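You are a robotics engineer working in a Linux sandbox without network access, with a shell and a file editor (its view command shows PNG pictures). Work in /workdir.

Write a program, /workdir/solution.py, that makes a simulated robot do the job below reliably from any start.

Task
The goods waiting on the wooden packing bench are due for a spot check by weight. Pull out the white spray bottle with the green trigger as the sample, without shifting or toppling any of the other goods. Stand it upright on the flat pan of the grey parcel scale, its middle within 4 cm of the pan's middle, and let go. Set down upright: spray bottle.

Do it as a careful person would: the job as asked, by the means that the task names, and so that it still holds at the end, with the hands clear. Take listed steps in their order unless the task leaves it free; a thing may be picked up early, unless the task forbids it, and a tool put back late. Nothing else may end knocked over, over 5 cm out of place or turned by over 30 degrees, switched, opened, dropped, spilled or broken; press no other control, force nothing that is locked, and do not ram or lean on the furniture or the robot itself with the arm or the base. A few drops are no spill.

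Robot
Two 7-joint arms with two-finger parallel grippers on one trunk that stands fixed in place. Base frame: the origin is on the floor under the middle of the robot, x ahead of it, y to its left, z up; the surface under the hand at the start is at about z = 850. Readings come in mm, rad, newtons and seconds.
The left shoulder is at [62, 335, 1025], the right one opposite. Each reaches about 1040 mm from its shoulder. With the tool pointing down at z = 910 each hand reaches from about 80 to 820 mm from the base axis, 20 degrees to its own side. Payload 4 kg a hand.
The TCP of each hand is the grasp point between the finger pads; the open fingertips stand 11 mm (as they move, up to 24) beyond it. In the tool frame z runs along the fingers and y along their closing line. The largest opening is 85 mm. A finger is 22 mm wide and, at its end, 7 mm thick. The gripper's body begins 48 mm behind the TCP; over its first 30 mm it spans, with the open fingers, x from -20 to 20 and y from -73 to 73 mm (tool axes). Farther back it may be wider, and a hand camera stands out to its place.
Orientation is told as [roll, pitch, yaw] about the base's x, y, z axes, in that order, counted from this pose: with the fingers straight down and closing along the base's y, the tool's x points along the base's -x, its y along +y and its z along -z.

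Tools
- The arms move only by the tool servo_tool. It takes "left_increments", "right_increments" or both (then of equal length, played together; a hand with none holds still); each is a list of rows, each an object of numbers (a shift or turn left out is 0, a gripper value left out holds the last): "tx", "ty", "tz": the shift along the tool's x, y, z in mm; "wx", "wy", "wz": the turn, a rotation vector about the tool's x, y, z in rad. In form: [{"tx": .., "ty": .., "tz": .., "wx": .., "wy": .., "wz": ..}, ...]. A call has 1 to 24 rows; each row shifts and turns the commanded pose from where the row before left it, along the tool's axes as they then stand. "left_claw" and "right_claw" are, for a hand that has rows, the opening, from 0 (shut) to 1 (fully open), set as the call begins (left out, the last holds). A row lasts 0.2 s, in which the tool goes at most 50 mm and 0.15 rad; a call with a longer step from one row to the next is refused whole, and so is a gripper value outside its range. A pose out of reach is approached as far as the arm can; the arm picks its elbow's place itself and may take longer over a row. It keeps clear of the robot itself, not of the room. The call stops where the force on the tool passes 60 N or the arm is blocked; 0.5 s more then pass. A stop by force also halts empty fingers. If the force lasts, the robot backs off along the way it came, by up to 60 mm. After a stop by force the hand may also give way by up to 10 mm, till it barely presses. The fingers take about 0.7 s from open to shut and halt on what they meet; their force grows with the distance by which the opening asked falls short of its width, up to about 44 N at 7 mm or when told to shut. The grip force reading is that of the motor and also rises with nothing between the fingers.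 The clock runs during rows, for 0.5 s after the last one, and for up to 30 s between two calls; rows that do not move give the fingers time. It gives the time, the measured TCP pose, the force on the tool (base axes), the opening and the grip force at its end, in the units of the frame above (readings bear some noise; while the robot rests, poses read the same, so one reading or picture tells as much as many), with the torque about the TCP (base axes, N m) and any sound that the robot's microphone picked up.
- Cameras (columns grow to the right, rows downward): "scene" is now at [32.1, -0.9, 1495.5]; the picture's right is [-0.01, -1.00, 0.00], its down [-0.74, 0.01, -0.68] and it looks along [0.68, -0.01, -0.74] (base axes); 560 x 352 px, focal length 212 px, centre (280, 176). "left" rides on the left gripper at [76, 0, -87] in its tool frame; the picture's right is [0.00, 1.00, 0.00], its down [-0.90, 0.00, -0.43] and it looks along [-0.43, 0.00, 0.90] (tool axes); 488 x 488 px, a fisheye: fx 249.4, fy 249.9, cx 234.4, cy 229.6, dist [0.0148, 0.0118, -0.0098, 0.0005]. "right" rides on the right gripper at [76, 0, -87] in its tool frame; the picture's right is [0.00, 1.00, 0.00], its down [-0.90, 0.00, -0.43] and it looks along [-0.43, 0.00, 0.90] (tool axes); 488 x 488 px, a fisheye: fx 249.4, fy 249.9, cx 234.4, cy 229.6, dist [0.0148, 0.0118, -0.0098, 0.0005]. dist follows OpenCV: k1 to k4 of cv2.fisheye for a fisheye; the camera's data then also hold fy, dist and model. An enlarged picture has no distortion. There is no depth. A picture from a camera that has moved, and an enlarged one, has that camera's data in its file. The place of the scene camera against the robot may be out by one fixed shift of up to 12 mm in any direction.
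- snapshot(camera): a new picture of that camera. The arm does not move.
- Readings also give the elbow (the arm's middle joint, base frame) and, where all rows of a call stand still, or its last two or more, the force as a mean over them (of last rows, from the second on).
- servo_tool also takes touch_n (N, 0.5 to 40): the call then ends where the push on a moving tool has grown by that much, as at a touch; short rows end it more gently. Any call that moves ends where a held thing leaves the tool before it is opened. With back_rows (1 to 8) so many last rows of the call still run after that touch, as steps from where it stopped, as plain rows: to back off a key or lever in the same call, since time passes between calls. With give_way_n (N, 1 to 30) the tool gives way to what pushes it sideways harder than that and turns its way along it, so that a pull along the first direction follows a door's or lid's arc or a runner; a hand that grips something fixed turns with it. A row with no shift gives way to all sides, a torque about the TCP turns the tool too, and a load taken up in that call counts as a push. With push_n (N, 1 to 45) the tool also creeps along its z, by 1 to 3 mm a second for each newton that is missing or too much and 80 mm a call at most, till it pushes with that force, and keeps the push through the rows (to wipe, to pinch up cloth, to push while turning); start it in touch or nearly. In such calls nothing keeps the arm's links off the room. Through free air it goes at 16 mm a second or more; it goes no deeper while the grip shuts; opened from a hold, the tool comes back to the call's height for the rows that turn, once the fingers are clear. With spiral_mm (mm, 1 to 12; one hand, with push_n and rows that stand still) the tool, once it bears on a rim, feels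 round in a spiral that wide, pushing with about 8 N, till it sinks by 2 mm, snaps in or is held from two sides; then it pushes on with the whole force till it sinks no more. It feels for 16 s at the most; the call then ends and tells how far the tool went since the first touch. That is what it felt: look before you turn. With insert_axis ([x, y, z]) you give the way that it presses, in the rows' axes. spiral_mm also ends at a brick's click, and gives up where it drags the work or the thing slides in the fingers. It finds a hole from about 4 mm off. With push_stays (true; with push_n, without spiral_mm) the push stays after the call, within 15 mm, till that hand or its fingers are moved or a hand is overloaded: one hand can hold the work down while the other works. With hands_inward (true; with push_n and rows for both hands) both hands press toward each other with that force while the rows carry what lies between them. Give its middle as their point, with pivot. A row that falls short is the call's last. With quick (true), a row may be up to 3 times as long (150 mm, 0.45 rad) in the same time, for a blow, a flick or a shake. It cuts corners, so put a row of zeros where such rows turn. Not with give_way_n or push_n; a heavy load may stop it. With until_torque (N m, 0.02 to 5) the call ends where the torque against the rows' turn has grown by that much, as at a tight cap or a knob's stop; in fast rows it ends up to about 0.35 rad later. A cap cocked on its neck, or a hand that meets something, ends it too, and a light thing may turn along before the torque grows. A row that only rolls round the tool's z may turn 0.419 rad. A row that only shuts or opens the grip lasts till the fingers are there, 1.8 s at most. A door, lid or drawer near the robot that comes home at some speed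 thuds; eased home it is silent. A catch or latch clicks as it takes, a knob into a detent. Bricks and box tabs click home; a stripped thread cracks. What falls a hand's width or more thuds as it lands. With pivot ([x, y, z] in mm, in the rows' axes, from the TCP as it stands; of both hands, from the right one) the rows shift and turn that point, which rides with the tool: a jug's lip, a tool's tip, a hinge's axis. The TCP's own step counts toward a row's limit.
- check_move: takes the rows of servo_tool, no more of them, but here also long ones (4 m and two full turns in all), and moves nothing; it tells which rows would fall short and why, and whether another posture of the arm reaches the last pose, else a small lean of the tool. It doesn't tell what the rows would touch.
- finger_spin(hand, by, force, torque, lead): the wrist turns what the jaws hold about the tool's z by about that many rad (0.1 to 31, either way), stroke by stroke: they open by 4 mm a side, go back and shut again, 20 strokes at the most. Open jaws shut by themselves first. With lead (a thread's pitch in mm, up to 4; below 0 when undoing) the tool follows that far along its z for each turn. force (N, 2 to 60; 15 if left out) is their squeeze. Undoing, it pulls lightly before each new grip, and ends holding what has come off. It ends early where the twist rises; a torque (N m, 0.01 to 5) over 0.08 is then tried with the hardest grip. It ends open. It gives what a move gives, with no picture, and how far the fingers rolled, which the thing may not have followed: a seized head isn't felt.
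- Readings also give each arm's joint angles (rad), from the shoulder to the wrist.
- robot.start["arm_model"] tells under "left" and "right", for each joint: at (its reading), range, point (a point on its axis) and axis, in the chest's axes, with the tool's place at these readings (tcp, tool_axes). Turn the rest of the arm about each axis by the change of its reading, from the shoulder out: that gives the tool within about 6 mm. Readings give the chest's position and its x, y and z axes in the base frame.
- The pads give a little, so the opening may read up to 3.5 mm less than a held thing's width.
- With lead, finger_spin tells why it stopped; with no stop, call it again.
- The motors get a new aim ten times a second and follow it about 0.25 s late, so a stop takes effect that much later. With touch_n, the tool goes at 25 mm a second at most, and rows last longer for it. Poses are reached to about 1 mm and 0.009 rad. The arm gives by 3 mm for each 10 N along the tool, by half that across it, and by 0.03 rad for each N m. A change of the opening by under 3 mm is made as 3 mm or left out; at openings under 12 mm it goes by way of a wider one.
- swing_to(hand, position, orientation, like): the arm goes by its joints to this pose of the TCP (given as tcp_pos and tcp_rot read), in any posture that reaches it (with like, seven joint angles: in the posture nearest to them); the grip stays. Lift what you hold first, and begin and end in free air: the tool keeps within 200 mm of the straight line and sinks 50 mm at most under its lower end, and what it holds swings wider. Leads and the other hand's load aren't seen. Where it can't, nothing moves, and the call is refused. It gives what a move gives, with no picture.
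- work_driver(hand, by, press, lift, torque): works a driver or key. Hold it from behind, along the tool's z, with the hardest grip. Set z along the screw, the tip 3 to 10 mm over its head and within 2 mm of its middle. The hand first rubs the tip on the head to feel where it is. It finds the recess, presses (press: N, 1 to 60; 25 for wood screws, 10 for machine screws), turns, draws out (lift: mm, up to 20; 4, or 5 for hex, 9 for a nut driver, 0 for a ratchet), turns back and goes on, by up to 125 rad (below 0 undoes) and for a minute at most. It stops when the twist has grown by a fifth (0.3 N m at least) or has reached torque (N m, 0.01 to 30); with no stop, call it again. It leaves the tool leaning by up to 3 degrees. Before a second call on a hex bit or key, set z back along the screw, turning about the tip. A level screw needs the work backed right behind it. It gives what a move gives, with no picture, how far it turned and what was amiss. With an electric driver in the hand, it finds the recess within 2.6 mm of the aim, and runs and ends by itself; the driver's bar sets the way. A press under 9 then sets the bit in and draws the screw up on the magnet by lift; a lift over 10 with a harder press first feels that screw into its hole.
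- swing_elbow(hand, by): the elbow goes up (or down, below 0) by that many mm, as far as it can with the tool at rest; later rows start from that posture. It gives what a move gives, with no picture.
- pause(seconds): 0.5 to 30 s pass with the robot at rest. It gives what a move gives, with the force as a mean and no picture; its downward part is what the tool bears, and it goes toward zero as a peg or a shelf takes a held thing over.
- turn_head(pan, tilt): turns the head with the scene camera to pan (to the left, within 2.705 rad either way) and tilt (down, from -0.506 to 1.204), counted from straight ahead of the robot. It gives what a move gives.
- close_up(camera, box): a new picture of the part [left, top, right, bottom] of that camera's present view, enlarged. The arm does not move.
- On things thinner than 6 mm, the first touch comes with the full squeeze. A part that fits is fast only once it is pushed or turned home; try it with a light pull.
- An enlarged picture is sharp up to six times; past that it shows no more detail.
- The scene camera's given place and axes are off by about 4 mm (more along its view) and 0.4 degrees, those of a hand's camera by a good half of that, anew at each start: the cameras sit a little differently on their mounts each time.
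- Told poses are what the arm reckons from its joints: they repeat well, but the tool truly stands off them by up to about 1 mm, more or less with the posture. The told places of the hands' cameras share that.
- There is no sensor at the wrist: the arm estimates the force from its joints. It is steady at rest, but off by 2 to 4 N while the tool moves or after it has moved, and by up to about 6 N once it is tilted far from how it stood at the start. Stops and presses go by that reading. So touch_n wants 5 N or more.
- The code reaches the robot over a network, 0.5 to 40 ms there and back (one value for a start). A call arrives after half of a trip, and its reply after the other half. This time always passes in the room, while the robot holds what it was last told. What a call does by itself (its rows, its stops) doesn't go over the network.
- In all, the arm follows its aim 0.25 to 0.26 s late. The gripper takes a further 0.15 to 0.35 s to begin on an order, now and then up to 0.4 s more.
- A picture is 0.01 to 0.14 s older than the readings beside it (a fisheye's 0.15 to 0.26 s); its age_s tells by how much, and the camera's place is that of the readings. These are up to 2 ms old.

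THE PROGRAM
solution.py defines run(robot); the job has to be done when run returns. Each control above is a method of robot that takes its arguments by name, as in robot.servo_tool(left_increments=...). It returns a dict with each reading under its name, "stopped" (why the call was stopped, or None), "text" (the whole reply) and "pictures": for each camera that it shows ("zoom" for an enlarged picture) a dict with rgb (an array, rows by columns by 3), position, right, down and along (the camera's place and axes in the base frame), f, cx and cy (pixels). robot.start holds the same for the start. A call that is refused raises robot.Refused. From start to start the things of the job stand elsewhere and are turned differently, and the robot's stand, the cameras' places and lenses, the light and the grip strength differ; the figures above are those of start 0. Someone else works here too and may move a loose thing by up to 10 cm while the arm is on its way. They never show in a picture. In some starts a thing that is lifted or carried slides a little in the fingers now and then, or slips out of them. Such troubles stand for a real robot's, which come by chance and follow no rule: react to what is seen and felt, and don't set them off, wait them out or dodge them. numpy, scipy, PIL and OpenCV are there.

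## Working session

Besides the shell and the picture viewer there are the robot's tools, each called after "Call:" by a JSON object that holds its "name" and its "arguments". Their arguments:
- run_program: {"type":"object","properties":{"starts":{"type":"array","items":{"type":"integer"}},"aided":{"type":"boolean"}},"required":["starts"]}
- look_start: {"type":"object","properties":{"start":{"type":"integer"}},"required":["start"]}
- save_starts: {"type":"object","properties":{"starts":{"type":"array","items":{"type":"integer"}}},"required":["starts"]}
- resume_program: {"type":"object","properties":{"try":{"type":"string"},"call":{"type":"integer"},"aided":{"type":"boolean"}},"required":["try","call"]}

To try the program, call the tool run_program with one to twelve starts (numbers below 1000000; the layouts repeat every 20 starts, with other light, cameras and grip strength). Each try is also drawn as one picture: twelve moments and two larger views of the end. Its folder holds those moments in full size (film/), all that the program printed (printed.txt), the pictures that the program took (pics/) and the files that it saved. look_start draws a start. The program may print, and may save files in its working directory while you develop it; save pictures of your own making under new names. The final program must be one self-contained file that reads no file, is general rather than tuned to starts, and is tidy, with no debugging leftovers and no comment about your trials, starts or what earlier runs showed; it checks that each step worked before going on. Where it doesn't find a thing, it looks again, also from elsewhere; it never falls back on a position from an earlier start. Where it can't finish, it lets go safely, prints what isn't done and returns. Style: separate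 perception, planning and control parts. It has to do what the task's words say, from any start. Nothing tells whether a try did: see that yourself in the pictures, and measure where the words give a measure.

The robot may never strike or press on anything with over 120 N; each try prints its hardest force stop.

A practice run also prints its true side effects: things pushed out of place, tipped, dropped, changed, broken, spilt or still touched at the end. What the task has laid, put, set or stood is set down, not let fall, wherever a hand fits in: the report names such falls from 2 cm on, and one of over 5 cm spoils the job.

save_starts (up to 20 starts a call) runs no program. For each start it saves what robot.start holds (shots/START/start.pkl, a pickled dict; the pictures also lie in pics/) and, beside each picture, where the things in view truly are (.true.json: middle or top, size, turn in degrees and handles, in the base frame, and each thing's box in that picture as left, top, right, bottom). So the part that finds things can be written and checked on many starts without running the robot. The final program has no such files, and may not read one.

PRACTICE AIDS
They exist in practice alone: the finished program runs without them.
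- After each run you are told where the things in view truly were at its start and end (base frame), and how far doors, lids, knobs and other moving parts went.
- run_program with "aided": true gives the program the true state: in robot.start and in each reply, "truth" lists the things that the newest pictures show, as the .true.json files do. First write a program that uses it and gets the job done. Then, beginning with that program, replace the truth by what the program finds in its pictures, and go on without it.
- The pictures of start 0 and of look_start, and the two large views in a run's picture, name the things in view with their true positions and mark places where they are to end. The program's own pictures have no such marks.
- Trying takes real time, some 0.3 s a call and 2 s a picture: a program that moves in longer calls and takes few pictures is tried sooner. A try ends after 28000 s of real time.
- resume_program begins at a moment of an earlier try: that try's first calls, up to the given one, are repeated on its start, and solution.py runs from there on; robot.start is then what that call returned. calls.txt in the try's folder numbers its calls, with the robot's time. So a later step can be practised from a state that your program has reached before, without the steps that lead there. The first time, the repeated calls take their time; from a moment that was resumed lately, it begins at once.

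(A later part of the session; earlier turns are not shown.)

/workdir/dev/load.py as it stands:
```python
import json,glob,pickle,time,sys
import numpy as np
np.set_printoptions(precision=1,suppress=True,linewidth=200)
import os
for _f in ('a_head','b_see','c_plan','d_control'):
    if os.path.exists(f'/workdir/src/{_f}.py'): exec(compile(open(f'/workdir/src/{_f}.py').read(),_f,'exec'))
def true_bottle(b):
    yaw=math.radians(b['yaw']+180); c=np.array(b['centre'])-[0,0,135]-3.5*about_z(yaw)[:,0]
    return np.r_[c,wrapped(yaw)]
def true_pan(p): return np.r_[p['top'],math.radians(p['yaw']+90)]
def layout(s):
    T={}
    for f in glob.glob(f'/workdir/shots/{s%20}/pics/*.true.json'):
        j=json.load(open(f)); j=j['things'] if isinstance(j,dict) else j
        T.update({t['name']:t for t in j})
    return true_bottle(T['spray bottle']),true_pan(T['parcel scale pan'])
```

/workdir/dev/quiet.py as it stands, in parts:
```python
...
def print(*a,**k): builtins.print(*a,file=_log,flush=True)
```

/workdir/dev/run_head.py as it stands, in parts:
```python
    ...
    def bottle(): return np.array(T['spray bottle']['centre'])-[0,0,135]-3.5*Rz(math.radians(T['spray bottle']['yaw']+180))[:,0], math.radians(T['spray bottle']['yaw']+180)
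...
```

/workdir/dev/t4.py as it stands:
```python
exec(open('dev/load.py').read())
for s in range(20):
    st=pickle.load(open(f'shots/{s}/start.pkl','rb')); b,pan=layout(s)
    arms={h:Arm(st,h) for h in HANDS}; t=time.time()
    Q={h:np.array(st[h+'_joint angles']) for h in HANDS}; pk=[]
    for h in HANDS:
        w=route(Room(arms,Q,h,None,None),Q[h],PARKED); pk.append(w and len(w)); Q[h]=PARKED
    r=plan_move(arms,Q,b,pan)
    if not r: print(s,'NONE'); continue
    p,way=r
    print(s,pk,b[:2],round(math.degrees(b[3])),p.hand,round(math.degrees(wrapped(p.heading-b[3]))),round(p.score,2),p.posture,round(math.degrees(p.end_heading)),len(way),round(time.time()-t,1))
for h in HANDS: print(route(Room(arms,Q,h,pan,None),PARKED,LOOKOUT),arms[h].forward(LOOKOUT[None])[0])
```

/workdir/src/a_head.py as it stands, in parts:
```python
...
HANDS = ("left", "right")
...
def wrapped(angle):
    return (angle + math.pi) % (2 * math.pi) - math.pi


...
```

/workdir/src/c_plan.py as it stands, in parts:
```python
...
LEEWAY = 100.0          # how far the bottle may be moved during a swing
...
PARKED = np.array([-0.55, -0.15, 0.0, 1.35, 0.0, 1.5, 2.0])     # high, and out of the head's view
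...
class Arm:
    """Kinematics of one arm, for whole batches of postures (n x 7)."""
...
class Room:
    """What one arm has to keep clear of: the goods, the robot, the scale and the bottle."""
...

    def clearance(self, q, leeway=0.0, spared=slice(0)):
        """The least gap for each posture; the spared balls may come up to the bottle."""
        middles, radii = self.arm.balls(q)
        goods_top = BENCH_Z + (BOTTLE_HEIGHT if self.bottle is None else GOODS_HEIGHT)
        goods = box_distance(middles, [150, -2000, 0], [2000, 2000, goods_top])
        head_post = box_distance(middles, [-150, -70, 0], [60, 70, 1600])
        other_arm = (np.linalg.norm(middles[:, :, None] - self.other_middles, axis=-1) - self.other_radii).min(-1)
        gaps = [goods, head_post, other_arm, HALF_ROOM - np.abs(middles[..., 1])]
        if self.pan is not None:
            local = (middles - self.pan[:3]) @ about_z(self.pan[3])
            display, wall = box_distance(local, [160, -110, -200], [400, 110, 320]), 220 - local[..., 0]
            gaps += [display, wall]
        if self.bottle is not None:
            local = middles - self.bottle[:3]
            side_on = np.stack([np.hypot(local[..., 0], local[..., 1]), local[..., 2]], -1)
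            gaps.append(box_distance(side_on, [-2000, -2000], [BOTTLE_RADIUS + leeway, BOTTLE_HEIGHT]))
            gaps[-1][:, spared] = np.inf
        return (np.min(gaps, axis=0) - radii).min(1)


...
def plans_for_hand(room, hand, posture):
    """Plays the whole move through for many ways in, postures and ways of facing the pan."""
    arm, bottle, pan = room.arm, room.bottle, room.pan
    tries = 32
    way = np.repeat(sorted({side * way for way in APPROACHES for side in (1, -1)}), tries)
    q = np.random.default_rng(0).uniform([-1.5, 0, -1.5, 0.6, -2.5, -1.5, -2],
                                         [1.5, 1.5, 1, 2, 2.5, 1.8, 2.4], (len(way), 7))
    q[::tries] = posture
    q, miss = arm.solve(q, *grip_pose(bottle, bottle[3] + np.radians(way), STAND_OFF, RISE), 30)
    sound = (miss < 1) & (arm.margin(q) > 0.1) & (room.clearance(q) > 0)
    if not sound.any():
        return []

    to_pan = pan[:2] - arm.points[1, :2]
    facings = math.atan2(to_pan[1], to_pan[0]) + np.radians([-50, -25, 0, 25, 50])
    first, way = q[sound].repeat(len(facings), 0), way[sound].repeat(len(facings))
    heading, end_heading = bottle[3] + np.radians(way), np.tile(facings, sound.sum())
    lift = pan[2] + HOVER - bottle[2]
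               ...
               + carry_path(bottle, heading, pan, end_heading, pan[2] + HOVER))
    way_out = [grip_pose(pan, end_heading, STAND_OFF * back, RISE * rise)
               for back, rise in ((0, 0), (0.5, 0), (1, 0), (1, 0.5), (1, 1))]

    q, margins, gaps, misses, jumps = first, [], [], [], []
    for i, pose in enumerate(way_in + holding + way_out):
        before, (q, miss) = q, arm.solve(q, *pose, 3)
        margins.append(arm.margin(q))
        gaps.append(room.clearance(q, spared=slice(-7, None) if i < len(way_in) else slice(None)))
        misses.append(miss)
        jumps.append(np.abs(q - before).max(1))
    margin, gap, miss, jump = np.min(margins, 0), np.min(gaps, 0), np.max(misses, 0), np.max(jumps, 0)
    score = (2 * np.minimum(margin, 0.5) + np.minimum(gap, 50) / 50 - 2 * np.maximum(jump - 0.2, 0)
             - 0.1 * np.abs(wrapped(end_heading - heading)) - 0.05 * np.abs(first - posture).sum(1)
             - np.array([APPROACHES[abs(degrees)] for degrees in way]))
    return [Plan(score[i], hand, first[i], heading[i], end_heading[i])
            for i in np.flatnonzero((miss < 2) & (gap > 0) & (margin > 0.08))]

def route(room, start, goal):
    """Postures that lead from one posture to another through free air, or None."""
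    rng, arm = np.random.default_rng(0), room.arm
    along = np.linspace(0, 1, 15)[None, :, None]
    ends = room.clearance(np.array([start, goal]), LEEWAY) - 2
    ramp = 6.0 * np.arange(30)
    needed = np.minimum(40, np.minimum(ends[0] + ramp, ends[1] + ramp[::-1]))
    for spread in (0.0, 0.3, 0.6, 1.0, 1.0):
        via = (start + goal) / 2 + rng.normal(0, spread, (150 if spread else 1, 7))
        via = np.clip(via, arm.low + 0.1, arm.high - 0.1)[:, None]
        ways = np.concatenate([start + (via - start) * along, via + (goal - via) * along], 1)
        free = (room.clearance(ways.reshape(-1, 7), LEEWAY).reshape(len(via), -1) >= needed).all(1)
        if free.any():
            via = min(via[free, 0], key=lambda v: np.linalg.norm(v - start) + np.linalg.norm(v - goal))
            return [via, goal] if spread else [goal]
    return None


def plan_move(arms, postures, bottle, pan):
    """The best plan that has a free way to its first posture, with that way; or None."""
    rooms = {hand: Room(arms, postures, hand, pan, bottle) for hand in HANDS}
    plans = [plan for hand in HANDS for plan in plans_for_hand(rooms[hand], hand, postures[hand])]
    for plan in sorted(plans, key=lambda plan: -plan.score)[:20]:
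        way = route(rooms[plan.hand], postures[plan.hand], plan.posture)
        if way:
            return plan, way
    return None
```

```bash
cd /workdir; python - <<'E'
s=open('src/c_plan.py').read()
s=s.replace('''    def clearance(self, q, leeway=0.0, spared=slice(0)):
        """The least gap for each posture; the spared balls may come up to the bottle."""''','''    def gaps(self, q, leeway=0.0, spared=slice(0)):
        """The gap round each ball of each posture; the spared balls may come up to the bottle."""''')
s=s.replace("return (np.min(gaps, axis=0) - radii).min(1)","return np.min(gaps, axis=0) - radii")
s=s.replace("(room.clearance(q) > 0)","(room.gaps(q).min(1) > 0)")
s=s.replace("gaps.append(room.clearance(q, spared=slice(-7, None) if i < len(way_in) else slice(None)))","gaps.append(room.gaps(q, spared=slice(-7, None) if i < len(way_in) else slice(None)).min(1))")
i=s.index('def route'); j=s.index('def plan_move')
s=s[:i]+'''def route(room, start, goal):
    """Postures that lead from one posture to another through free air, or None."""
    rng, arm = np.random.default_rng(0), room.arm
    along = np.linspace(0, 1, 15)[None, :, None]
    # Each ball keeps 40 mm clear, except in so far as it has less at the ends of the way.
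    first, last = room.gaps(np.array([start, goal]), LEEWAY) - 5
    easing = 5.0 * np.arange(30)[:, None]
    needed = np.minimum(np.minimum(first + easing, last + easing[::-1]), np.minimum(np.maximum(first, last), 40))
    for spread in (0.0, 0.3, 0.6, 0.6, 1.0):
        via = (start + goal) / 2 + rng.normal(0, spread, (150 if spread else 1, 7))
        via = np.clip(via, arm.low + 0.1, arm.high - 0.1)[:, None]
        ways = np.concatenate([start + (via - start) * along, via + (goal - via) * along], 1)
        gaps = room.gaps(ways.reshape(-1, 7), LEEWAY).reshape(len(via), *needed.shape)
        free = (gaps >= needed).all((1, 2))
        if free.any():
            via = min(via[free, 0], key=lambda v: np.linalg.norm(v - start) + np.linalg.norm(v - goal))
            return [via, goal] if spread else [goal]
    return None


'''+s[j:]
open('src/c_plan.py','w').write(s)
E
python dev/t4.py
cat > dev/t10.py <<'E'
exec(open('dev/load.py').read())
rng=np.random.default_rng(int(sys.argv[1])); out=[]
for k in range(int(sys.argv[2])):
    s=k%20
    st=pickle.load(open(f'shots/{s}/start.pkl','rb')); b,pan=layout(s)
    a=rng.uniform(0,6.3); b[:2]+=rng.uniform(50,100)*np.array([np.cos(a),np.sin(a)]); b[0]=max(b[0],pan[0]-440); b[3]=rng.uniform(-3.14,3.14)
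    arms={h:Arm(st,h) for h in HANDS}
    r=plan_move(arms,{h:PARKED for h in HANDS},b,pan)
    if not r: print('NONE',b,pan); continue
    p,way=r; out.append(f"{p.hand[0]}{round(math.degrees(wrapped(p.heading-b[3])))}:{p.score:.1f}")
print(*out)
E
OMP_NUM_THREADS=1 python dev/t10.py 0 40 & OMP_NUM_THREADS=1 python dev/t10.py 1 40; wait
```

```text
0 [2, 2] [301.9 167.5] -88 left -24 0.87 [-1.2  1.2 -1.6  1.7 -0.3  1.5  1.6] -88 2 1.9
1 [None, 2] [563.5  96.3] -5 left -80 1.39 [-0.7  0.7 -0.6  1.6 -1.2  1.5  2.1] -91 2 5.1
2 [2, 2] [221.6 171.4] -100 right -100 0.04 [ 0.3  1.2 -1.1  0.8 -0.6  1.8  1.6] 68 2 19.7
3 [2, 2] [514.1 166.3] 151 right -70 1.0 [ 0.1  0.4 -0.2  1.9  1.3 -1.2 -0.7] 70 2 3.0
4 [2, 2] [264.2 101.1] -36 left -90 1.24 [-0.9  1.  -1.4  1.7 -0.5  1.6  1.8] -94 2 2.1
5 [2, None] [569.5 171.4] -6 left -80 1.37 [-1.   1.  -1.1  1.4 -0.8  1.4  1.9] -85 2 9.7
6 [2, 2] [311.8 155.1] -143 right -90 1.28 [-0.1  0.8 -0.8  1.5 -1.   1.5  2. ] 62 2 3.0
7 [2, 2] [319.5 197.5] 82 right 24 0.72 [ 0.   0.5 -0.4  1.9  1.6 -1.4 -0.8] 67 2 4.3
8 [2, None] [292.5 255.8] 65 right 70 1.15 [ 0.2  0.9 -0.6  1.1 -1.1  1.5  1.9] 73 2 5.6
9 [None, 2] [335.  255.3] -73 left -24 0.95 [-1.5  1.1 -1.4  1.7 -0.5  1.6  1.7] -85 2 3.3
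10 [None, 2] [441.2  82.3] 129 right -12 1.09 [-0.4  1.  -1.1  1.3 -0.7  1.4  1.8] 62 2 3.4
11 [2, 2] [414.6 144.7] -11 left -90 1.25 [-1.1  1.2 -1.6  1.6 -0.3  1.3  1.5] -64 2 4.0
12 [2, 2] [311.5 232.8] 176 left 80 1.2 [-1.4  1.3 -1.7  1.7 -0.3  1.5  1.5] -85 2 4.2
13 [2, 2] [438.7 130.2] -141 right -90 0.96 [-0.1  1.2 -1.3  0.8 -0.4  1.6  1.5] 61 2 4.1
14 [None, None] [421.5  66.5] -8 left -90 1.3 [-1.1  1.1 -1.5  1.7 -0.5  1.1  1.7] -91 2 7.0
15 [None, None] [414.7 237.5] 85 right 24 1.01 [ 0.2  0.7 -0.2  1.5 -1.5  1.5  2.1] 70 1 4.3
16 [2, None] [365.3 246.6] -131 left 24 0.8 [-1.2  1.3 -1.6  1.4 -0.3  1.7  1.5] -85 2 4.2
17 [2, None] [300.2 179.7] -129 right -90 1.17 [ 0.1  1.1 -1.   1.  -0.7  1.6  1.7] 71 2 4.3
18 [2, 2] [232.1 113. ] 58 right 80 1.26 [-0.2  0.9 -1.   1.5 -0.8  1.5  2. ] 63 2 2.8
19 [2, 2] [264.9 177.6] -27 left -90 1.1 [-1.2  1.  -1.4  1.7 -0.5  1.6  1.8] -94 2 2.6
[array([ 0.2, -0.5, -0.1,  1.3, -0.2,  1.7,  2.6]), array([0.5, 0. , 0. , 1.2, 0. , 2. , 2.6])] [[ 318.7  203.4 1255.7]]
[array([ 0.2, -0.5, -0.1,  1.3, -0.2,  1.7,  2.6]), array([0.5, 0. , 0. , 1.2, 0. , 2. , 2.6])] [[ 318.6 -203.6 1255.7]]
NONE [220.8 179.3 850.   -1.2] [ 625. -200.  955.    0.]
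NONE [191.4 216.8 850.   -0.3] [ 625. -200.  955.    0.]
r-90:1.3 l-70:1.3 r100:0.6 l-90:1.4 l-70:1.0 r24:1.0 l90:1.2 r90:1.1 r-70:1.0 r80:1.3 l90:1.1 l-80:1.3 r-12:1.1 r0:1.1 r24:1.0 r24:0.8 r12:1.1 r0:1.1 l-90:0.9 r80:1.3 l-12:1.2 r12:1.0 l-80:1.4 r90:1.3 r-70:1.2 r70:1.2 l12:0.9 r12:1.1 l-12:1.0 l-80:1.3 l-70:1.2 l-24:0.4 l-90:1.2 r-12:1.1 l24:1.0 l0:1.1 r24:1.0 l-90:1.2
NONE [202.2 162.2 850.   -0.3] [ 625. -200.  955.    0.]
NONE [251.6 263.8 850.   -0.8] [ 625. -150.  955.    0.]
NONE [185.  136.1 850.   -0. ] [ 625. -200.  955.    0.]
r-70:1.2 r-70:1.2 r100:-0.1 r-90:1.4 r24:0.6 l-80:1.3 r-70:1.2 r70:1.2 r-70:0.6 r70:1.2 l12:1.1 l-24:0.7 r-12:1.0 l-24:0.7 l-80:1.3 r70:1.2 r0:1.1 r-80:1.3 r-80:1.3 r-80:1.3 r24:0.8 r-80:1.1 l90:1.3 r12:1.1 r24:1.0 r70:1.1 r24:1.0 l80:1.4 l90:1.3 r-12:1.0 l0:1.0 l-12:1.1 l90:1.0 r80:1.3 l80:1.3 l80:1.1 r-90:1.3
```

```bash
cd /workdir; cat > dev/t11.py <<'E'
exec(open('dev/load.py').read())
np.set_printoptions(precision=0)
st=pickle.load(open(f'shots/15/start.pkl','rb')); arms={h:Arm(st,h) for h in HANDS}
Q={h:np.array(st[h+'_joint angles']) for h in HANDS}
room=Room(arms,Q,'left',None,None); print(room.gaps(np.linspace(Q['left'],PARKED,6),100))
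st=pickle.load(open(f'shots/2/start.pkl','rb')); arms={h:Arm(st,h) for h in HANDS}; b,pan=layout(2)
Q={h:PARKED for h in HANDS}
room=Room(arms,Q,'left',pan,b); P=sorted(plans_for_hand(room,'left',PARKED),key=lambda p:-p.score); print(P[0].score,P[0].posture*10); print(room.gaps(np.linspace(PARKED,P[0].posture,8),100))
for b,pan in (([220.8,179.3,850,-1.2],[625,-200,955,0.]),([251.6,263.8,850,-.8],[625,-150,955,0.]),([202,162,850,-.3],[625,-200,955,0.])):
    print([len(plans_for_hand(Room(arms,Q,h,np.array(pan),np.array(b)),h,PARKED)) for h in HANDS])
E
python dev/t11.py
```

```text
[[ 30.  31.  57. 122. 199. 210. 190. 180. 186. 207. 187. 190. 190. 178. 141. 194. 140. 108. 108.  65.  65.]
 [ 32.  34.  61. 126. 203. 215. 205. 205. 219. 245. 250. 252. 244. 198. 152. 212. 146. 116. 122.  74.  79.]
 [ 33.  38.  66. 131. 207. 214. 215. 223. 245. 276. 312. 303. 254. 209. 164. 220. 154. 125. 138.  83.  95.]
 [ 34.  42.  71. 135. 208. 207. 219. 236. 264. 300. 342. 313. 265. 221. 177. 229. 164. 135. 155.  94. 114.]
 [ 35.  45.  75. 139. 197. 194. 217. 242. 276. 317. 362. 324. 277. 234. 191. 241. 177. 147. 175. 107. 135.]
 [ 37.  47.  77. 141. 182. 176. 209. 242. 282. 327. 375. 334. 288. 247. 206. 253. 193. 159. 196. 121. 158.]]
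0.6718083576546983 [-12.   9. -13.  18.  -6.  17.  19.]
[[ 15.  19.  49. 118. 182. 176. 209. 242. 282. 327. 375. 357. 320. 291. 265. 273. 224. 232. 285. 223. 278.]
 [ 16.  16.  45. 115. 194. 209. 243. 283. 310. 328. 352. 308. 267. 234. 205. 222. 167. 169. 221. 158. 213.]
 [ 16.  15.  44. 113. 191. 253. 272. 273. 279. 291. 311. 264. 220. 184. 152. 178. 119. 115. 167. 105. 149.]
 [ 16.  18.  45. 111. 187. 267. 258. 252. 252. 260. 277. 228. 183. 144. 109. 144.  83.  71. 122.  56. 101.]
 [ 16.  23.  50. 113. 186. 264. 249. 237. 232. 237. 252. 201. 154. 112.  74. 121.  61.  34.  81.   8.  60.]
 [ 16.  30.  59. 119. 191. 266. 247. 230. 222. 223. 229. 182. 133.  89.  45. 110.  60.   3.  42. -32.  13.]
 [ 15.  38.  73. 131. 201. 236. 252. 231. 218. 215. 192. 169. 119.  74.  30. 109.  80.   3.  12.  -3. -14.]
 [ 15.  47.  90. 149. 211. 185. 214. 228. 208. 189. 169. 162. 115.  74.  39. 121. 113.  35.  35.  43.  43.]]
[74, 0]
[50, 0]
[15, 0]
```

```bash
cd /workdir; python - <<'E'
s=open('src/c_plan.py').read()
s=s.replace('"""The gap round each ball of each posture; the spared balls may come up to the bottle."""','"""Gaps by posture, ball and obstacle; the spared balls may come up to the bottle."""')
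s=s.replace("return np.min(gaps, axis=0) - radii","return np.stack(gaps, -1) - radii[:, None]")
s=s.replace("(room.gaps(q).min(1) > 0)","(room.gaps(q) > 0).all((1, 2))")
s=s.replace("else slice(None)).min(1))","else slice(None)).min((1, 2)))")
i=s.index('    # Each ball keeps'); j=s.index('    for spread in')
s=s[:i]+'''    needed = np.minimum(room.gaps(np.array([start, goal]), LEEWAY).min(0) - 8, 40)
'''+s[j:]
s=s.replace('''.reshape(len(via), *needed.shape)
        free = (gaps >= needed).all((1, 2))''','''
        free = (gaps >= needed).reshape(len(via), -1).all(1)''')
s=s.replace('"""Postures that lead from one posture to another through free air, or None."""','"""Postures that lead from one to another with gaps of 40 mm, or as wide as at the ends; or None."""')
open('src/c_plan.py','w').write(s)
E
python dev/t4.py | cut -c1-120; export OMP_NUM_THREADS=1;  python dev/t10.py 0 40 & python dev/t10.py 1 40; wait
```

```text
0 [1, 1] [301.9 167.5] -88 left -24 0.87 [-1.2  1.2 -1.6  1.7 -0.3  1.5  1.6] -88 2 1.4
1 [1, 1] [563.5  96.3] -5 left -80 1.39 [-0.7  0.7 -0.6  1.6 -1.2  1.5  2.1] -91 2 5.4
2 [1, 1] [221.6 171.4] -100 left -24 0.67 [-1.2  0.9 -1.3  1.8 -0.6  1.7  1.9] -91 2 1.7
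3 [1, 1] [514.1 166.3] 151 right -70 1.0 [ 0.1  0.4 -0.2  1.9  1.3 -1.2 -0.7] 70 1 2.4
4 [1, 1] [264.2 101.1] -36 left -90 1.24 [-0.9  1.  -1.4  1.7 -0.5  1.6  1.8] -94 2 1.7
5 [1, 1] [569.5 171.4] -6 left -80 1.37 [-1.   1.  -1.1  1.4 -0.8  1.4  1.9] -85 2 4.2
6 [1, 1] [311.8 155.1] -143 right -90 1.28 [-0.1  0.8 -0.8  1.5 -1.   1.5  2. ] 62 2 1.6
7 [1, 1] [319.5 197.5] 82 right 24 0.72 [ 0.   0.5 -0.4  1.9  1.6 -1.4 -0.8] 67 2 2.3
8 [1, 1] [292.5 255.8] 65 right 70 1.15 [ 0.2  0.9 -0.6  1.1 -1.1  1.5  1.9] 73 2 3.4
9 [1, 1] [335.  255.3] -73 left -24 0.95 [-1.5  1.1 -1.4  1.7 -0.5  1.6  1.7] -85 2 1.2
10 [1, 1] [441.2  82.3] 129 right -12 1.09 [-0.4  1.  -1.1  1.3 -0.7  1.4  1.8] 62 2 2.1
11 [1, 1] [414.6 144.7] -11 left -90 1.25 [-1.1  1.2 -1.6  1.6 -0.3  1.3  1.5] -64 2 2.9
12 [1, 1] [311.5 232.8] 176 left 80 1.2 [-1.4  1.3 -1.7  1.7 -0.3  1.5  1.5] -85 2 3.7
13 [1, 1] [438.7 130.2] -141 right -90 0.96 [-0.1  1.2 -1.3  0.8 -0.4  1.6  1.5] 61 2 1.9
14 [1, 1] [421.5  66.5] -8 left -90 1.3 [-1.1  1.1 -1.5  1.7 -0.5  1.1  1.7] -91 2 3.2
15 [1, 1] [414.7 237.5] 85 right 24 1.01 [ 0.2  0.7 -0.2  1.5 -1.5  1.5  2.1] 70 1 2.9
16 [1, 1] [365.3 246.6] -131 left 24 0.8 [-1.2  1.3 -1.6  1.4 -0.3  1.7  1.5] -85 2 1.5
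17 [1, 1] [300.2 179.7] -129 right -90 1.17 [ 0.1  1.1 -1.   1.  -0.7  1.6  1.7] 71 2 2.3
18 [1, 1] [232.1 113. ] 58 right 80 1.26 [-0.2  0.9 -1.   1.5 -0.8  1.5  2. ] 63 2 3.6
19 [1, 1] [264.9 177.6] -27 left -90 1.1 [-1.2  1.  -1.4  1.7 -0.5  1.6  1.8] -94 2 1.8
[array([0.5, 0. , 0. , 1.2, 0. , 2. , 2.6])] [[ 318.7  203.4 1255.7]]
[array([0.5, 0. , 0. , 1.2, 0. , 2. , 2.6])] [[ 318.6 -203.6 1255.7]]
r-90:1.3 l-70:1.3 r100:0.6 l-90:1.4 l-70:0.6 l-70:1.0 r24:1.0 l90:1.2 r90:1.1 r-70:1.0 r80:1.3 l90:1.1 l-80:1.3 r-12:1.1 r0:1.1 r24:1.0 r24:0.8 r12:1.1 r0:1.1 l-90:0.9 r80:1.3 l-12:1.2 r12:1.0 l-80:1.4 r90:1.3 r-70:1.2 r70:1.2 l12:0.9 r12:1.1 l-12:1.0 l-80:1.3 l-70:1.2 l-24:0.4 l-90:1.2 r-12:1.1 l24:1.0 l0:1.1 r24:1.0 l-90:1.2 l-90:0.6
NONE [185.  136.1 850.   -0. ] [ 625. -200.  955.    0.]
r-70:1.2 r-70:1.2 r100:-0.1 r-90:1.4 r24:0.6 l-80:1.3 r-70:1.2 r70:1.2 l70:0.8 r70:1.2 l12:1.1 l-24:0.7 r-12:1.0 l-24:0.7 l-80:1.3 r70:1.2 r0:1.1 r-80:1.3 l-90:0.5 r-80:1.3 r-80:1.3 r24:0.8 l-80:0.5 r-80:1.1 l90:1.3 r12:1.1 r24:1.0 r70:1.1 r24:1.0 l80:1.4 l90:1.3 r-12:1.0 l0:1.0 l-12:1.1 l90:1.0 r80:1.3 l80:1.3 l80:1.1 r-90:1.3
```

```bash
cd /workdir && wc -l src/*.py && cat src/a_head.py src/b_see.py
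```

```text
   49 src/a_head.py
  220 src/b_see.py
  202 src/c_plan.py
   82 src/d_control.py
  553 total
"""Stand the white spray bottle on the middle of the parcel scale's pan.

The bottle and the scale are found by fitting their shapes to the pictures. A level hand takes
the bottle by the neck, where the collar rests on the fingers if it slides, lifts it straight out
of the other goods, carries it above them and lowers it until it touches the pan.
All lengths are in mm, all angles in rad, all places in the base frame.
"""
import math
from collections import namedtuple

import cv2
import numpy as np
from scipy.optimize import differential_evolution
from scipy.spatial.transform import Rotation as Rot

UP = np.array([0.0, 0.0, 1.0])
HANDS = ("left", "right")
BENCH_Z = 850.0
PAN_HEIGHT = 105.0      # top of the pan above the bench
PAN_LENGTH, PAN_WIDTH = 338.0, 378.0
GOODS_HEIGHT = 115.0    # the other goods are lower than this
BOTTLE_HEIGHT, BOTTLE_RADIUS = 272.0, 60.0

# A thing's place is [x, y, z, yaw]. For the bottle that is the middle of its foot and the way
# that its nozzle points; for the scale, the middle of the pan's top and the way to its display.


def about_z(angle):
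    return Rot.from_rotvec(np.multiply.outer(angle, UP)).as_matrix()


def wrapped(angle):
    return (angle + math.pi) % (2 * math.pi) - math.pi


def placed(points, place):
    """Points of a thing's own frame in the base frame."""
    return points @ about_z(place[3]).T + place[:3]


def apart(a, b):
    """Level distance between two places."""
    return math.hypot(a[0] - b[0], a[1] - b[1])


def over_pan(points, pan):
    local = (points[..., :3] - pan[:3]) @ about_z(pan[3])
    return (np.abs(local[..., 0]) < PAN_LENGTH / 2) & (np.abs(local[..., 1]) < PAN_WIDTH / 2)


# ---------------------------------------------------------------------------------------------
# Perception
# ---------------------------------------------------------------------------------------------

WHITE, GREEN, LABELLED = 1, 2, 3
Sighting = namedtuple("Sighting", "place rating match")


def ovals(*sections):
    """Corner points of a stack of level ovals: (height, half length, half width, squareness)."""
    angles = np.linspace(0, 2 * math.pi, 24, endpoint=False)
    circle = np.column_stack([np.cos(angles), np.sin(angles)])
    return np.vstack([np.insert(circle * (a, b) / np.linalg.norm(circle, power, 1, True), 2, h, 1)
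                      for h, a, b, power in sections])


def slab(width, *outline):
    """Corner points of a side outline (x, height) that is drawn out to a width."""
    return np.array([[x, y, h] for x, h in outline for y in (-width / 2, width / 2)])


# The bottle as convex parts, with the nozzle along x. The last two lie over the rest in any view.
BOTTLE = [
    (LABELLED, ovals((2, 48.5, 24.5, 2.6), (8.5, 51, 28.5, 2.6), (90.5, 53, 29, 2.6))),
    (WHITE, ovals((90.5, 53, 29, 2.6), (110, 49.5, 27, 2.6), (135, 37.5, 22.5, 2.4), (177, 15, 16, 2))),
    (WHITE, ovals((177, 15, 16, 2), (186, 13.5, 13.5, 2))),
    (WHITE, ovals((186, 13.5, 13.5, 2), (208, 13.5, 13.5, 2))),
    (GREEN, ovals((208, 15, 15, 2), (224, 15, 15, 2))),
    (GREEN, ovals((224, 9.5, 9.5, 2), (237, 9.5, 9.5, 2))),
    (GREEN, slab(11, (33, 243), (38.5, 245), (45, 221), (39.5, 221))),
    (GREEN, slab(11, (45, 221), (42.5, 201.5), (39, 201.5), (39.5, 221))),
    (WHITE, slab(22.5, (-32, 255.5), (-16.5, 236.5), (-33, 225), (-39, 229.5))),
    (GREEN, slab(13.5, (44, 251), (55.5, 251), (55.5, 265), (44, 265))),
    (WHITE, slab(22.5, (-32, 255.5), (-26, 263), (42, 266.5), (42, 247.5), (7.5, 238), (-16.5, 236.5))),
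]
BOTTLE_POINTS = np.vstack([points for _, points in BOTTLE])
GREEN_SPOTS = np.array([[0, 0, 214], [42, 0, 210], [51, 0, 258]], float)
WHITE_SPOTS = np.array([[-28, 0, 255], [-5, 0, 262], [20, 0, 262], [0, 0, 160], [0, 0, 130],
                        [30, 0, 115], [-30, 0, 115]], float)


def project(view, points):
    """Columns and rows of the picture's array at which points appear."""
    axes = np.array([view["right"], view["down"], view["along"]])
    x, y, z = np.moveaxis((points - np.array(view["position"])) @ axes.T, -1, 0)
    if view.get("model") == "fisheye":
        off_axis = np.hypot(x, y) + 1e-9
        angle = np.minimum(np.arctan2(off_axis, z), 1.5)
        scale = angle * np.polyval([*view["dist"][::-1], 1], angle ** 2) / off_axis
    else:
        scale = 1 / np.maximum(z, 1.0)
    return np.stack([view["cx"] - 0.5 + view["f"] * x * scale,
                     view["cy"] - 0.5 + view.get("fy", view["f"]) * y * scale], -1)


def sample(image, view, points):
    """The image's values at a table of points; zero where they are out of the picture."""
    return cv2.remap(image, project(view, points).astype(np.float32), None, cv2.INTER_LINEAR)


def blurred(image, sigma):
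    return cv2.GaussianBlur(image, (0, 0), sigma)


def ramp(value, low, high):
    return np.clip((value - low) / (high - low), 0, 1)


def colour_cues(rgb):
    """How green each pixel is, and how plain (neither coloured nor black), from 0 to 1."""
    red, green, blue = np.moveaxis(rgb, -1, 0)
    greenness = ramp((green - np.maximum(red, blue)) / (green + 15), 0.07, 0.21)
    tint = np.maximum(np.maximum(red, green) - blue, 0.6 * (blue - red)) / (rgb.max(-1) + 15)
    return greenness, (1 - ramp(tint, 0.2, 0.35)) * ramp(rgb.mean(-1), 45, 85)


def edge_cues(rgb):
    """How surely an edge runs between neighbouring columns, and between neighbouring rows."""
    smooth = np.log(blurred(rgb, 1.0) + 20)
    across, down = (np.linalg.norm(np.diff(smooth, axis=axis, append=smooth.take([-1], axis)), axis=-1)
                    for axis in (1, 0))
    strength = np.hypot(across, down)
    level = np.maximum(cv2.dilate(strength, np.ones((5, 5), np.uint8)), 0.08)
    return across * strength / level ** 2, down * strength / level ** 2


class BottleSight:
    """A picture's patch round a guessed bottle, set upright, in which places can be rated."""

    SIZE = 300      # pixels; at the bottle a pixel is a millimetre

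    def __init__(self, view, guess):
        position = np.array(view["position"])
        sight = guess[:3] + 170 * UP - position
        along = sight / np.linalg.norm(sight)
        right = np.cross(along, UP) / np.linalg.norm(np.cross(along, UP))
        down = np.cross(along, right)
        self.view = dict(position=position, right=right, down=down, along=along,
                         f=np.linalg.norm(sight), cx=self.SIZE / 2, cy=self.SIZE / 2)
        steps = np.arange(self.SIZE) + 0.5 - self.SIZE / 2
        plane = position + sight + steps[None, :, None] * right + steps[:, None, None] * down
        self.rgb = sample(view["rgb"].astype(np.float32), view, plane)
        self.greenness, self.plainness = colour_cues(self.rgb)
        self.edges = edge_cues(self.rgb)

    def draw(self, place):
        """The bottle's parts, by colour, as they would appear there."""
        image = np.zeros((self.SIZE, self.SIZE), np.uint8)
        points = placed(BOTTLE_POINTS, place)
        pixels = np.round(16 * project(self.view, points)).astype(np.int32)
        ranges = np.linalg.norm(points - self.view["position"], axis=1)
        starts = np.cumsum([0] + [len(part) for _, part in BOTTLE])
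        ranges = np.add.reduceat(ranges, starts[:-1]) / np.diff(starts)
        ranges[-2:] -= 1000
        for i in np.argsort(-ranges):
            outline = cv2.convexHull(pixels[starts[i]:starts[i + 1]])
            cv2.fillConvexPoly(image, outline, BOTTLE[i][0], cv2.LINE_8, 4)
        return image

    def rate(self, place):
        image = self.draw(place)
        colours = (2 * self.greenness[image == GREEN] - 1).sum() + 0.2 * (self.plainness[image == WHITE] - 1).sum()
        outline = (self.edges[0][:, :-1][image[:, 1:] != image[:, :-1]].sum()
                   + self.edges[1][:-1][image[1:] != image[:-1]].sum())
        return colours + 6 * outline

    def match(self, place):
        """The share of the green parts that looks green, times that of the white ones that looks plain."""
        image = self.draw(place)
        if not ((image == GREEN).any() and (image == WHITE).any()):
            return 0.0
        return self.greenness[image == GREEN].mean() * self.plainness[image == WHITE].mean()


def bottle_guesses(view, pan):
    """The few places on the bench or the pan where green and white lie as on the bottle."""
    rgb = view["rgb"].astype(np.float32)
    greenness, plainness = colour_cues(rgb)
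    greenness = blurred(cv2.dilate(greenness, np.ones((2, 2), np.uint8)), 0.8)
    light = rgb.min(-1)
    whiteness = blurred(plainness * np.minimum(light / np.percentile(light, 98), 1), 0.8)
    feet = np.stack(np.meshgrid(np.arange(100, 950, 6.0), np.arange(-700, 700, 6.0), 0.0), -1)[:, :, 0]
    feet[..., 2] = np.where(over_pan(feet, pan), pan[2], BENCH_Z)
    near_green = sample(cv2.dilate(greenness, np.ones((13, 13), np.uint8)), view, feet + GREEN_SPOTS[0])
    feet = feet[near_green > 0.4][:30000]
    if len(feet) == 0:
        return []
    yaws = np.radians(np.arange(0, 360, 15))
    green, white = (np.array([sample(cue, view, feet[:, None] + spots @ turn.T) for turn in about_z(yaws)])
                    for cue, spots in ((greenness, GREEN_SPOTS), (whiteness, WHITE_SPOTS)))
    scores = (green.mean(-1) + 0.3) * (white + 0.05).prod(-1) ** 0.5
    guesses = []
    for _ in range(10):
        j, i = np.unravel_index(scores.argmax(), scores.shape)
        guesses.append(np.append(feet[i], yaws[j]))
        scores[np.ix_(np.abs(wrapped(yaws - yaws[j])) < 0.6, np.linalg.norm(feet - feet[i], axis=1) < 30)] = 0
    return guesses


def fit_bottle(view, guess, reach, rounds=30):
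    """The bottle near a guess. The reach is for x, y, z and yaw; a free z takes up camera error."""
    sight = BottleSight(view, guess)
    found = differential_evolution(lambda offset: -sight.rate(guess + offset), [(-r, r) for r in reach],
                                   x0=np.zeros(4), popsize=9, maxiter=rounds, tol=0, seed=0, polish=False)
    return Sighting(guess + found.x * (1, 1, 0, 1), -found.fun, sight.match(guess + found.x))


def search_bottle(view, pan, last_seen):
    """The best sighting of an upright bottle on the bench or on the pan, or None."""
    guesses = bottle_guesses(view, pan) + ([] if last_seen is None else [last_seen])
    sightings = [fit_bottle(view, guess, (20, 20, 1, 0.3), 10) for guess in guesses]
    return max(sightings, key=lambda sighting: sighting.rating, default=None)


def bottle_box(view, place):
    """The part of the picture that holds a bottle at that place, with a margin."""
    pixels = project(view, placed(BOTTLE_POINTS * (1.5, 2.5, 1.1) - 10 * UP, place))
    size = view["rgb"].shape[1::-1]
    return np.clip([pixels.min(0) - 4, pixels.max(0) + 4], 0, size).astype(int).ravel().tolist()


def pan_ratings(view, yaw):
    """A table of places for a pan that faces that way, and how well its outline shows at each."""
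    step = 3.0
    ahead, aside = np.meshgrid(np.arange(-480, 480, step), np.arange(-720, 720, step), indexing="ij")
    middles = placed(np.dstack([ahead, aside, 0 * ahead]), np.array([650, 0, BENCH_Z + PAN_HEIGHT, yaw]))
    rgb = blurred(sample(view["rgb"].astype(np.float32), view, middles), 0.7)
    tone = np.log(rgb + 20)
    light = tone.mean(-1)
    ends, sides = (ramp(np.linalg.norm(np.roll(tone, 2, axis) - np.roll(tone, -2, axis), axis=-1), 0.05, 0.3)
                   for axis in (0, 1))
    bright_rim = ramp(light - np.maximum(np.roll(light, 4, 0), np.roll(light, -3, 0)), 0.02, 0.15)
    bare = colour_cues(rgb)[1] * (1 - np.maximum(ends, sides))

    def mean(cue, x, y, length, width):
        size = (2 * round(width / step / 2) + 1, 2 * round(length / step / 2) + 1)
        return np.roll(cv2.blur(cue, size), (-round(x / step), -round(y / step)), (0, 1))

    left, right = (mean(sides * (1 - ends / 2), -20, y, 290, 6) for y in (PAN_WIDTH / 2, -PAN_WIDTH / 2))
    front = mean(bright_rim, -PAN_LENGTH / 2, 0, 6, PAN_WIDTH)
    back = mean(ends, PAN_LENGTH / 2, 0, 6, PAN_WIDTH)
    outline = (left + right + 2 * np.minimum(left, right) + 2 * front + back) / 7
    return middles, outline * mean(bare, 0, 0, PAN_LENGTH - 30, PAN_WIDTH - 30)


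def find_pan(view, yaws=np.radians(np.arange(-45, 46, 3))):
    """The pan's likeliest place, and how well it shows there, from 0 to 1."""
    found = []
    for yaw in yaws:
        middles, ratings = pan_ratings(view, yaw)
        best = np.unravel_index(ratings.argmax(), ratings.shape)
        found.append((np.append(middles[best], yaw), ratings[best]))
    return max(found, key=lambda pair: pair[1])


def steadied_pan(pan, hand_views):
    """The middle one of a place for the pan and those that the hand cameras give close to it."""
    places = [find_pan(view, [pan[3]])[0] for view in hand_views]
    return np.median([pan] + [place for place in places if apart(place, pan) < 40], axis=0)
```

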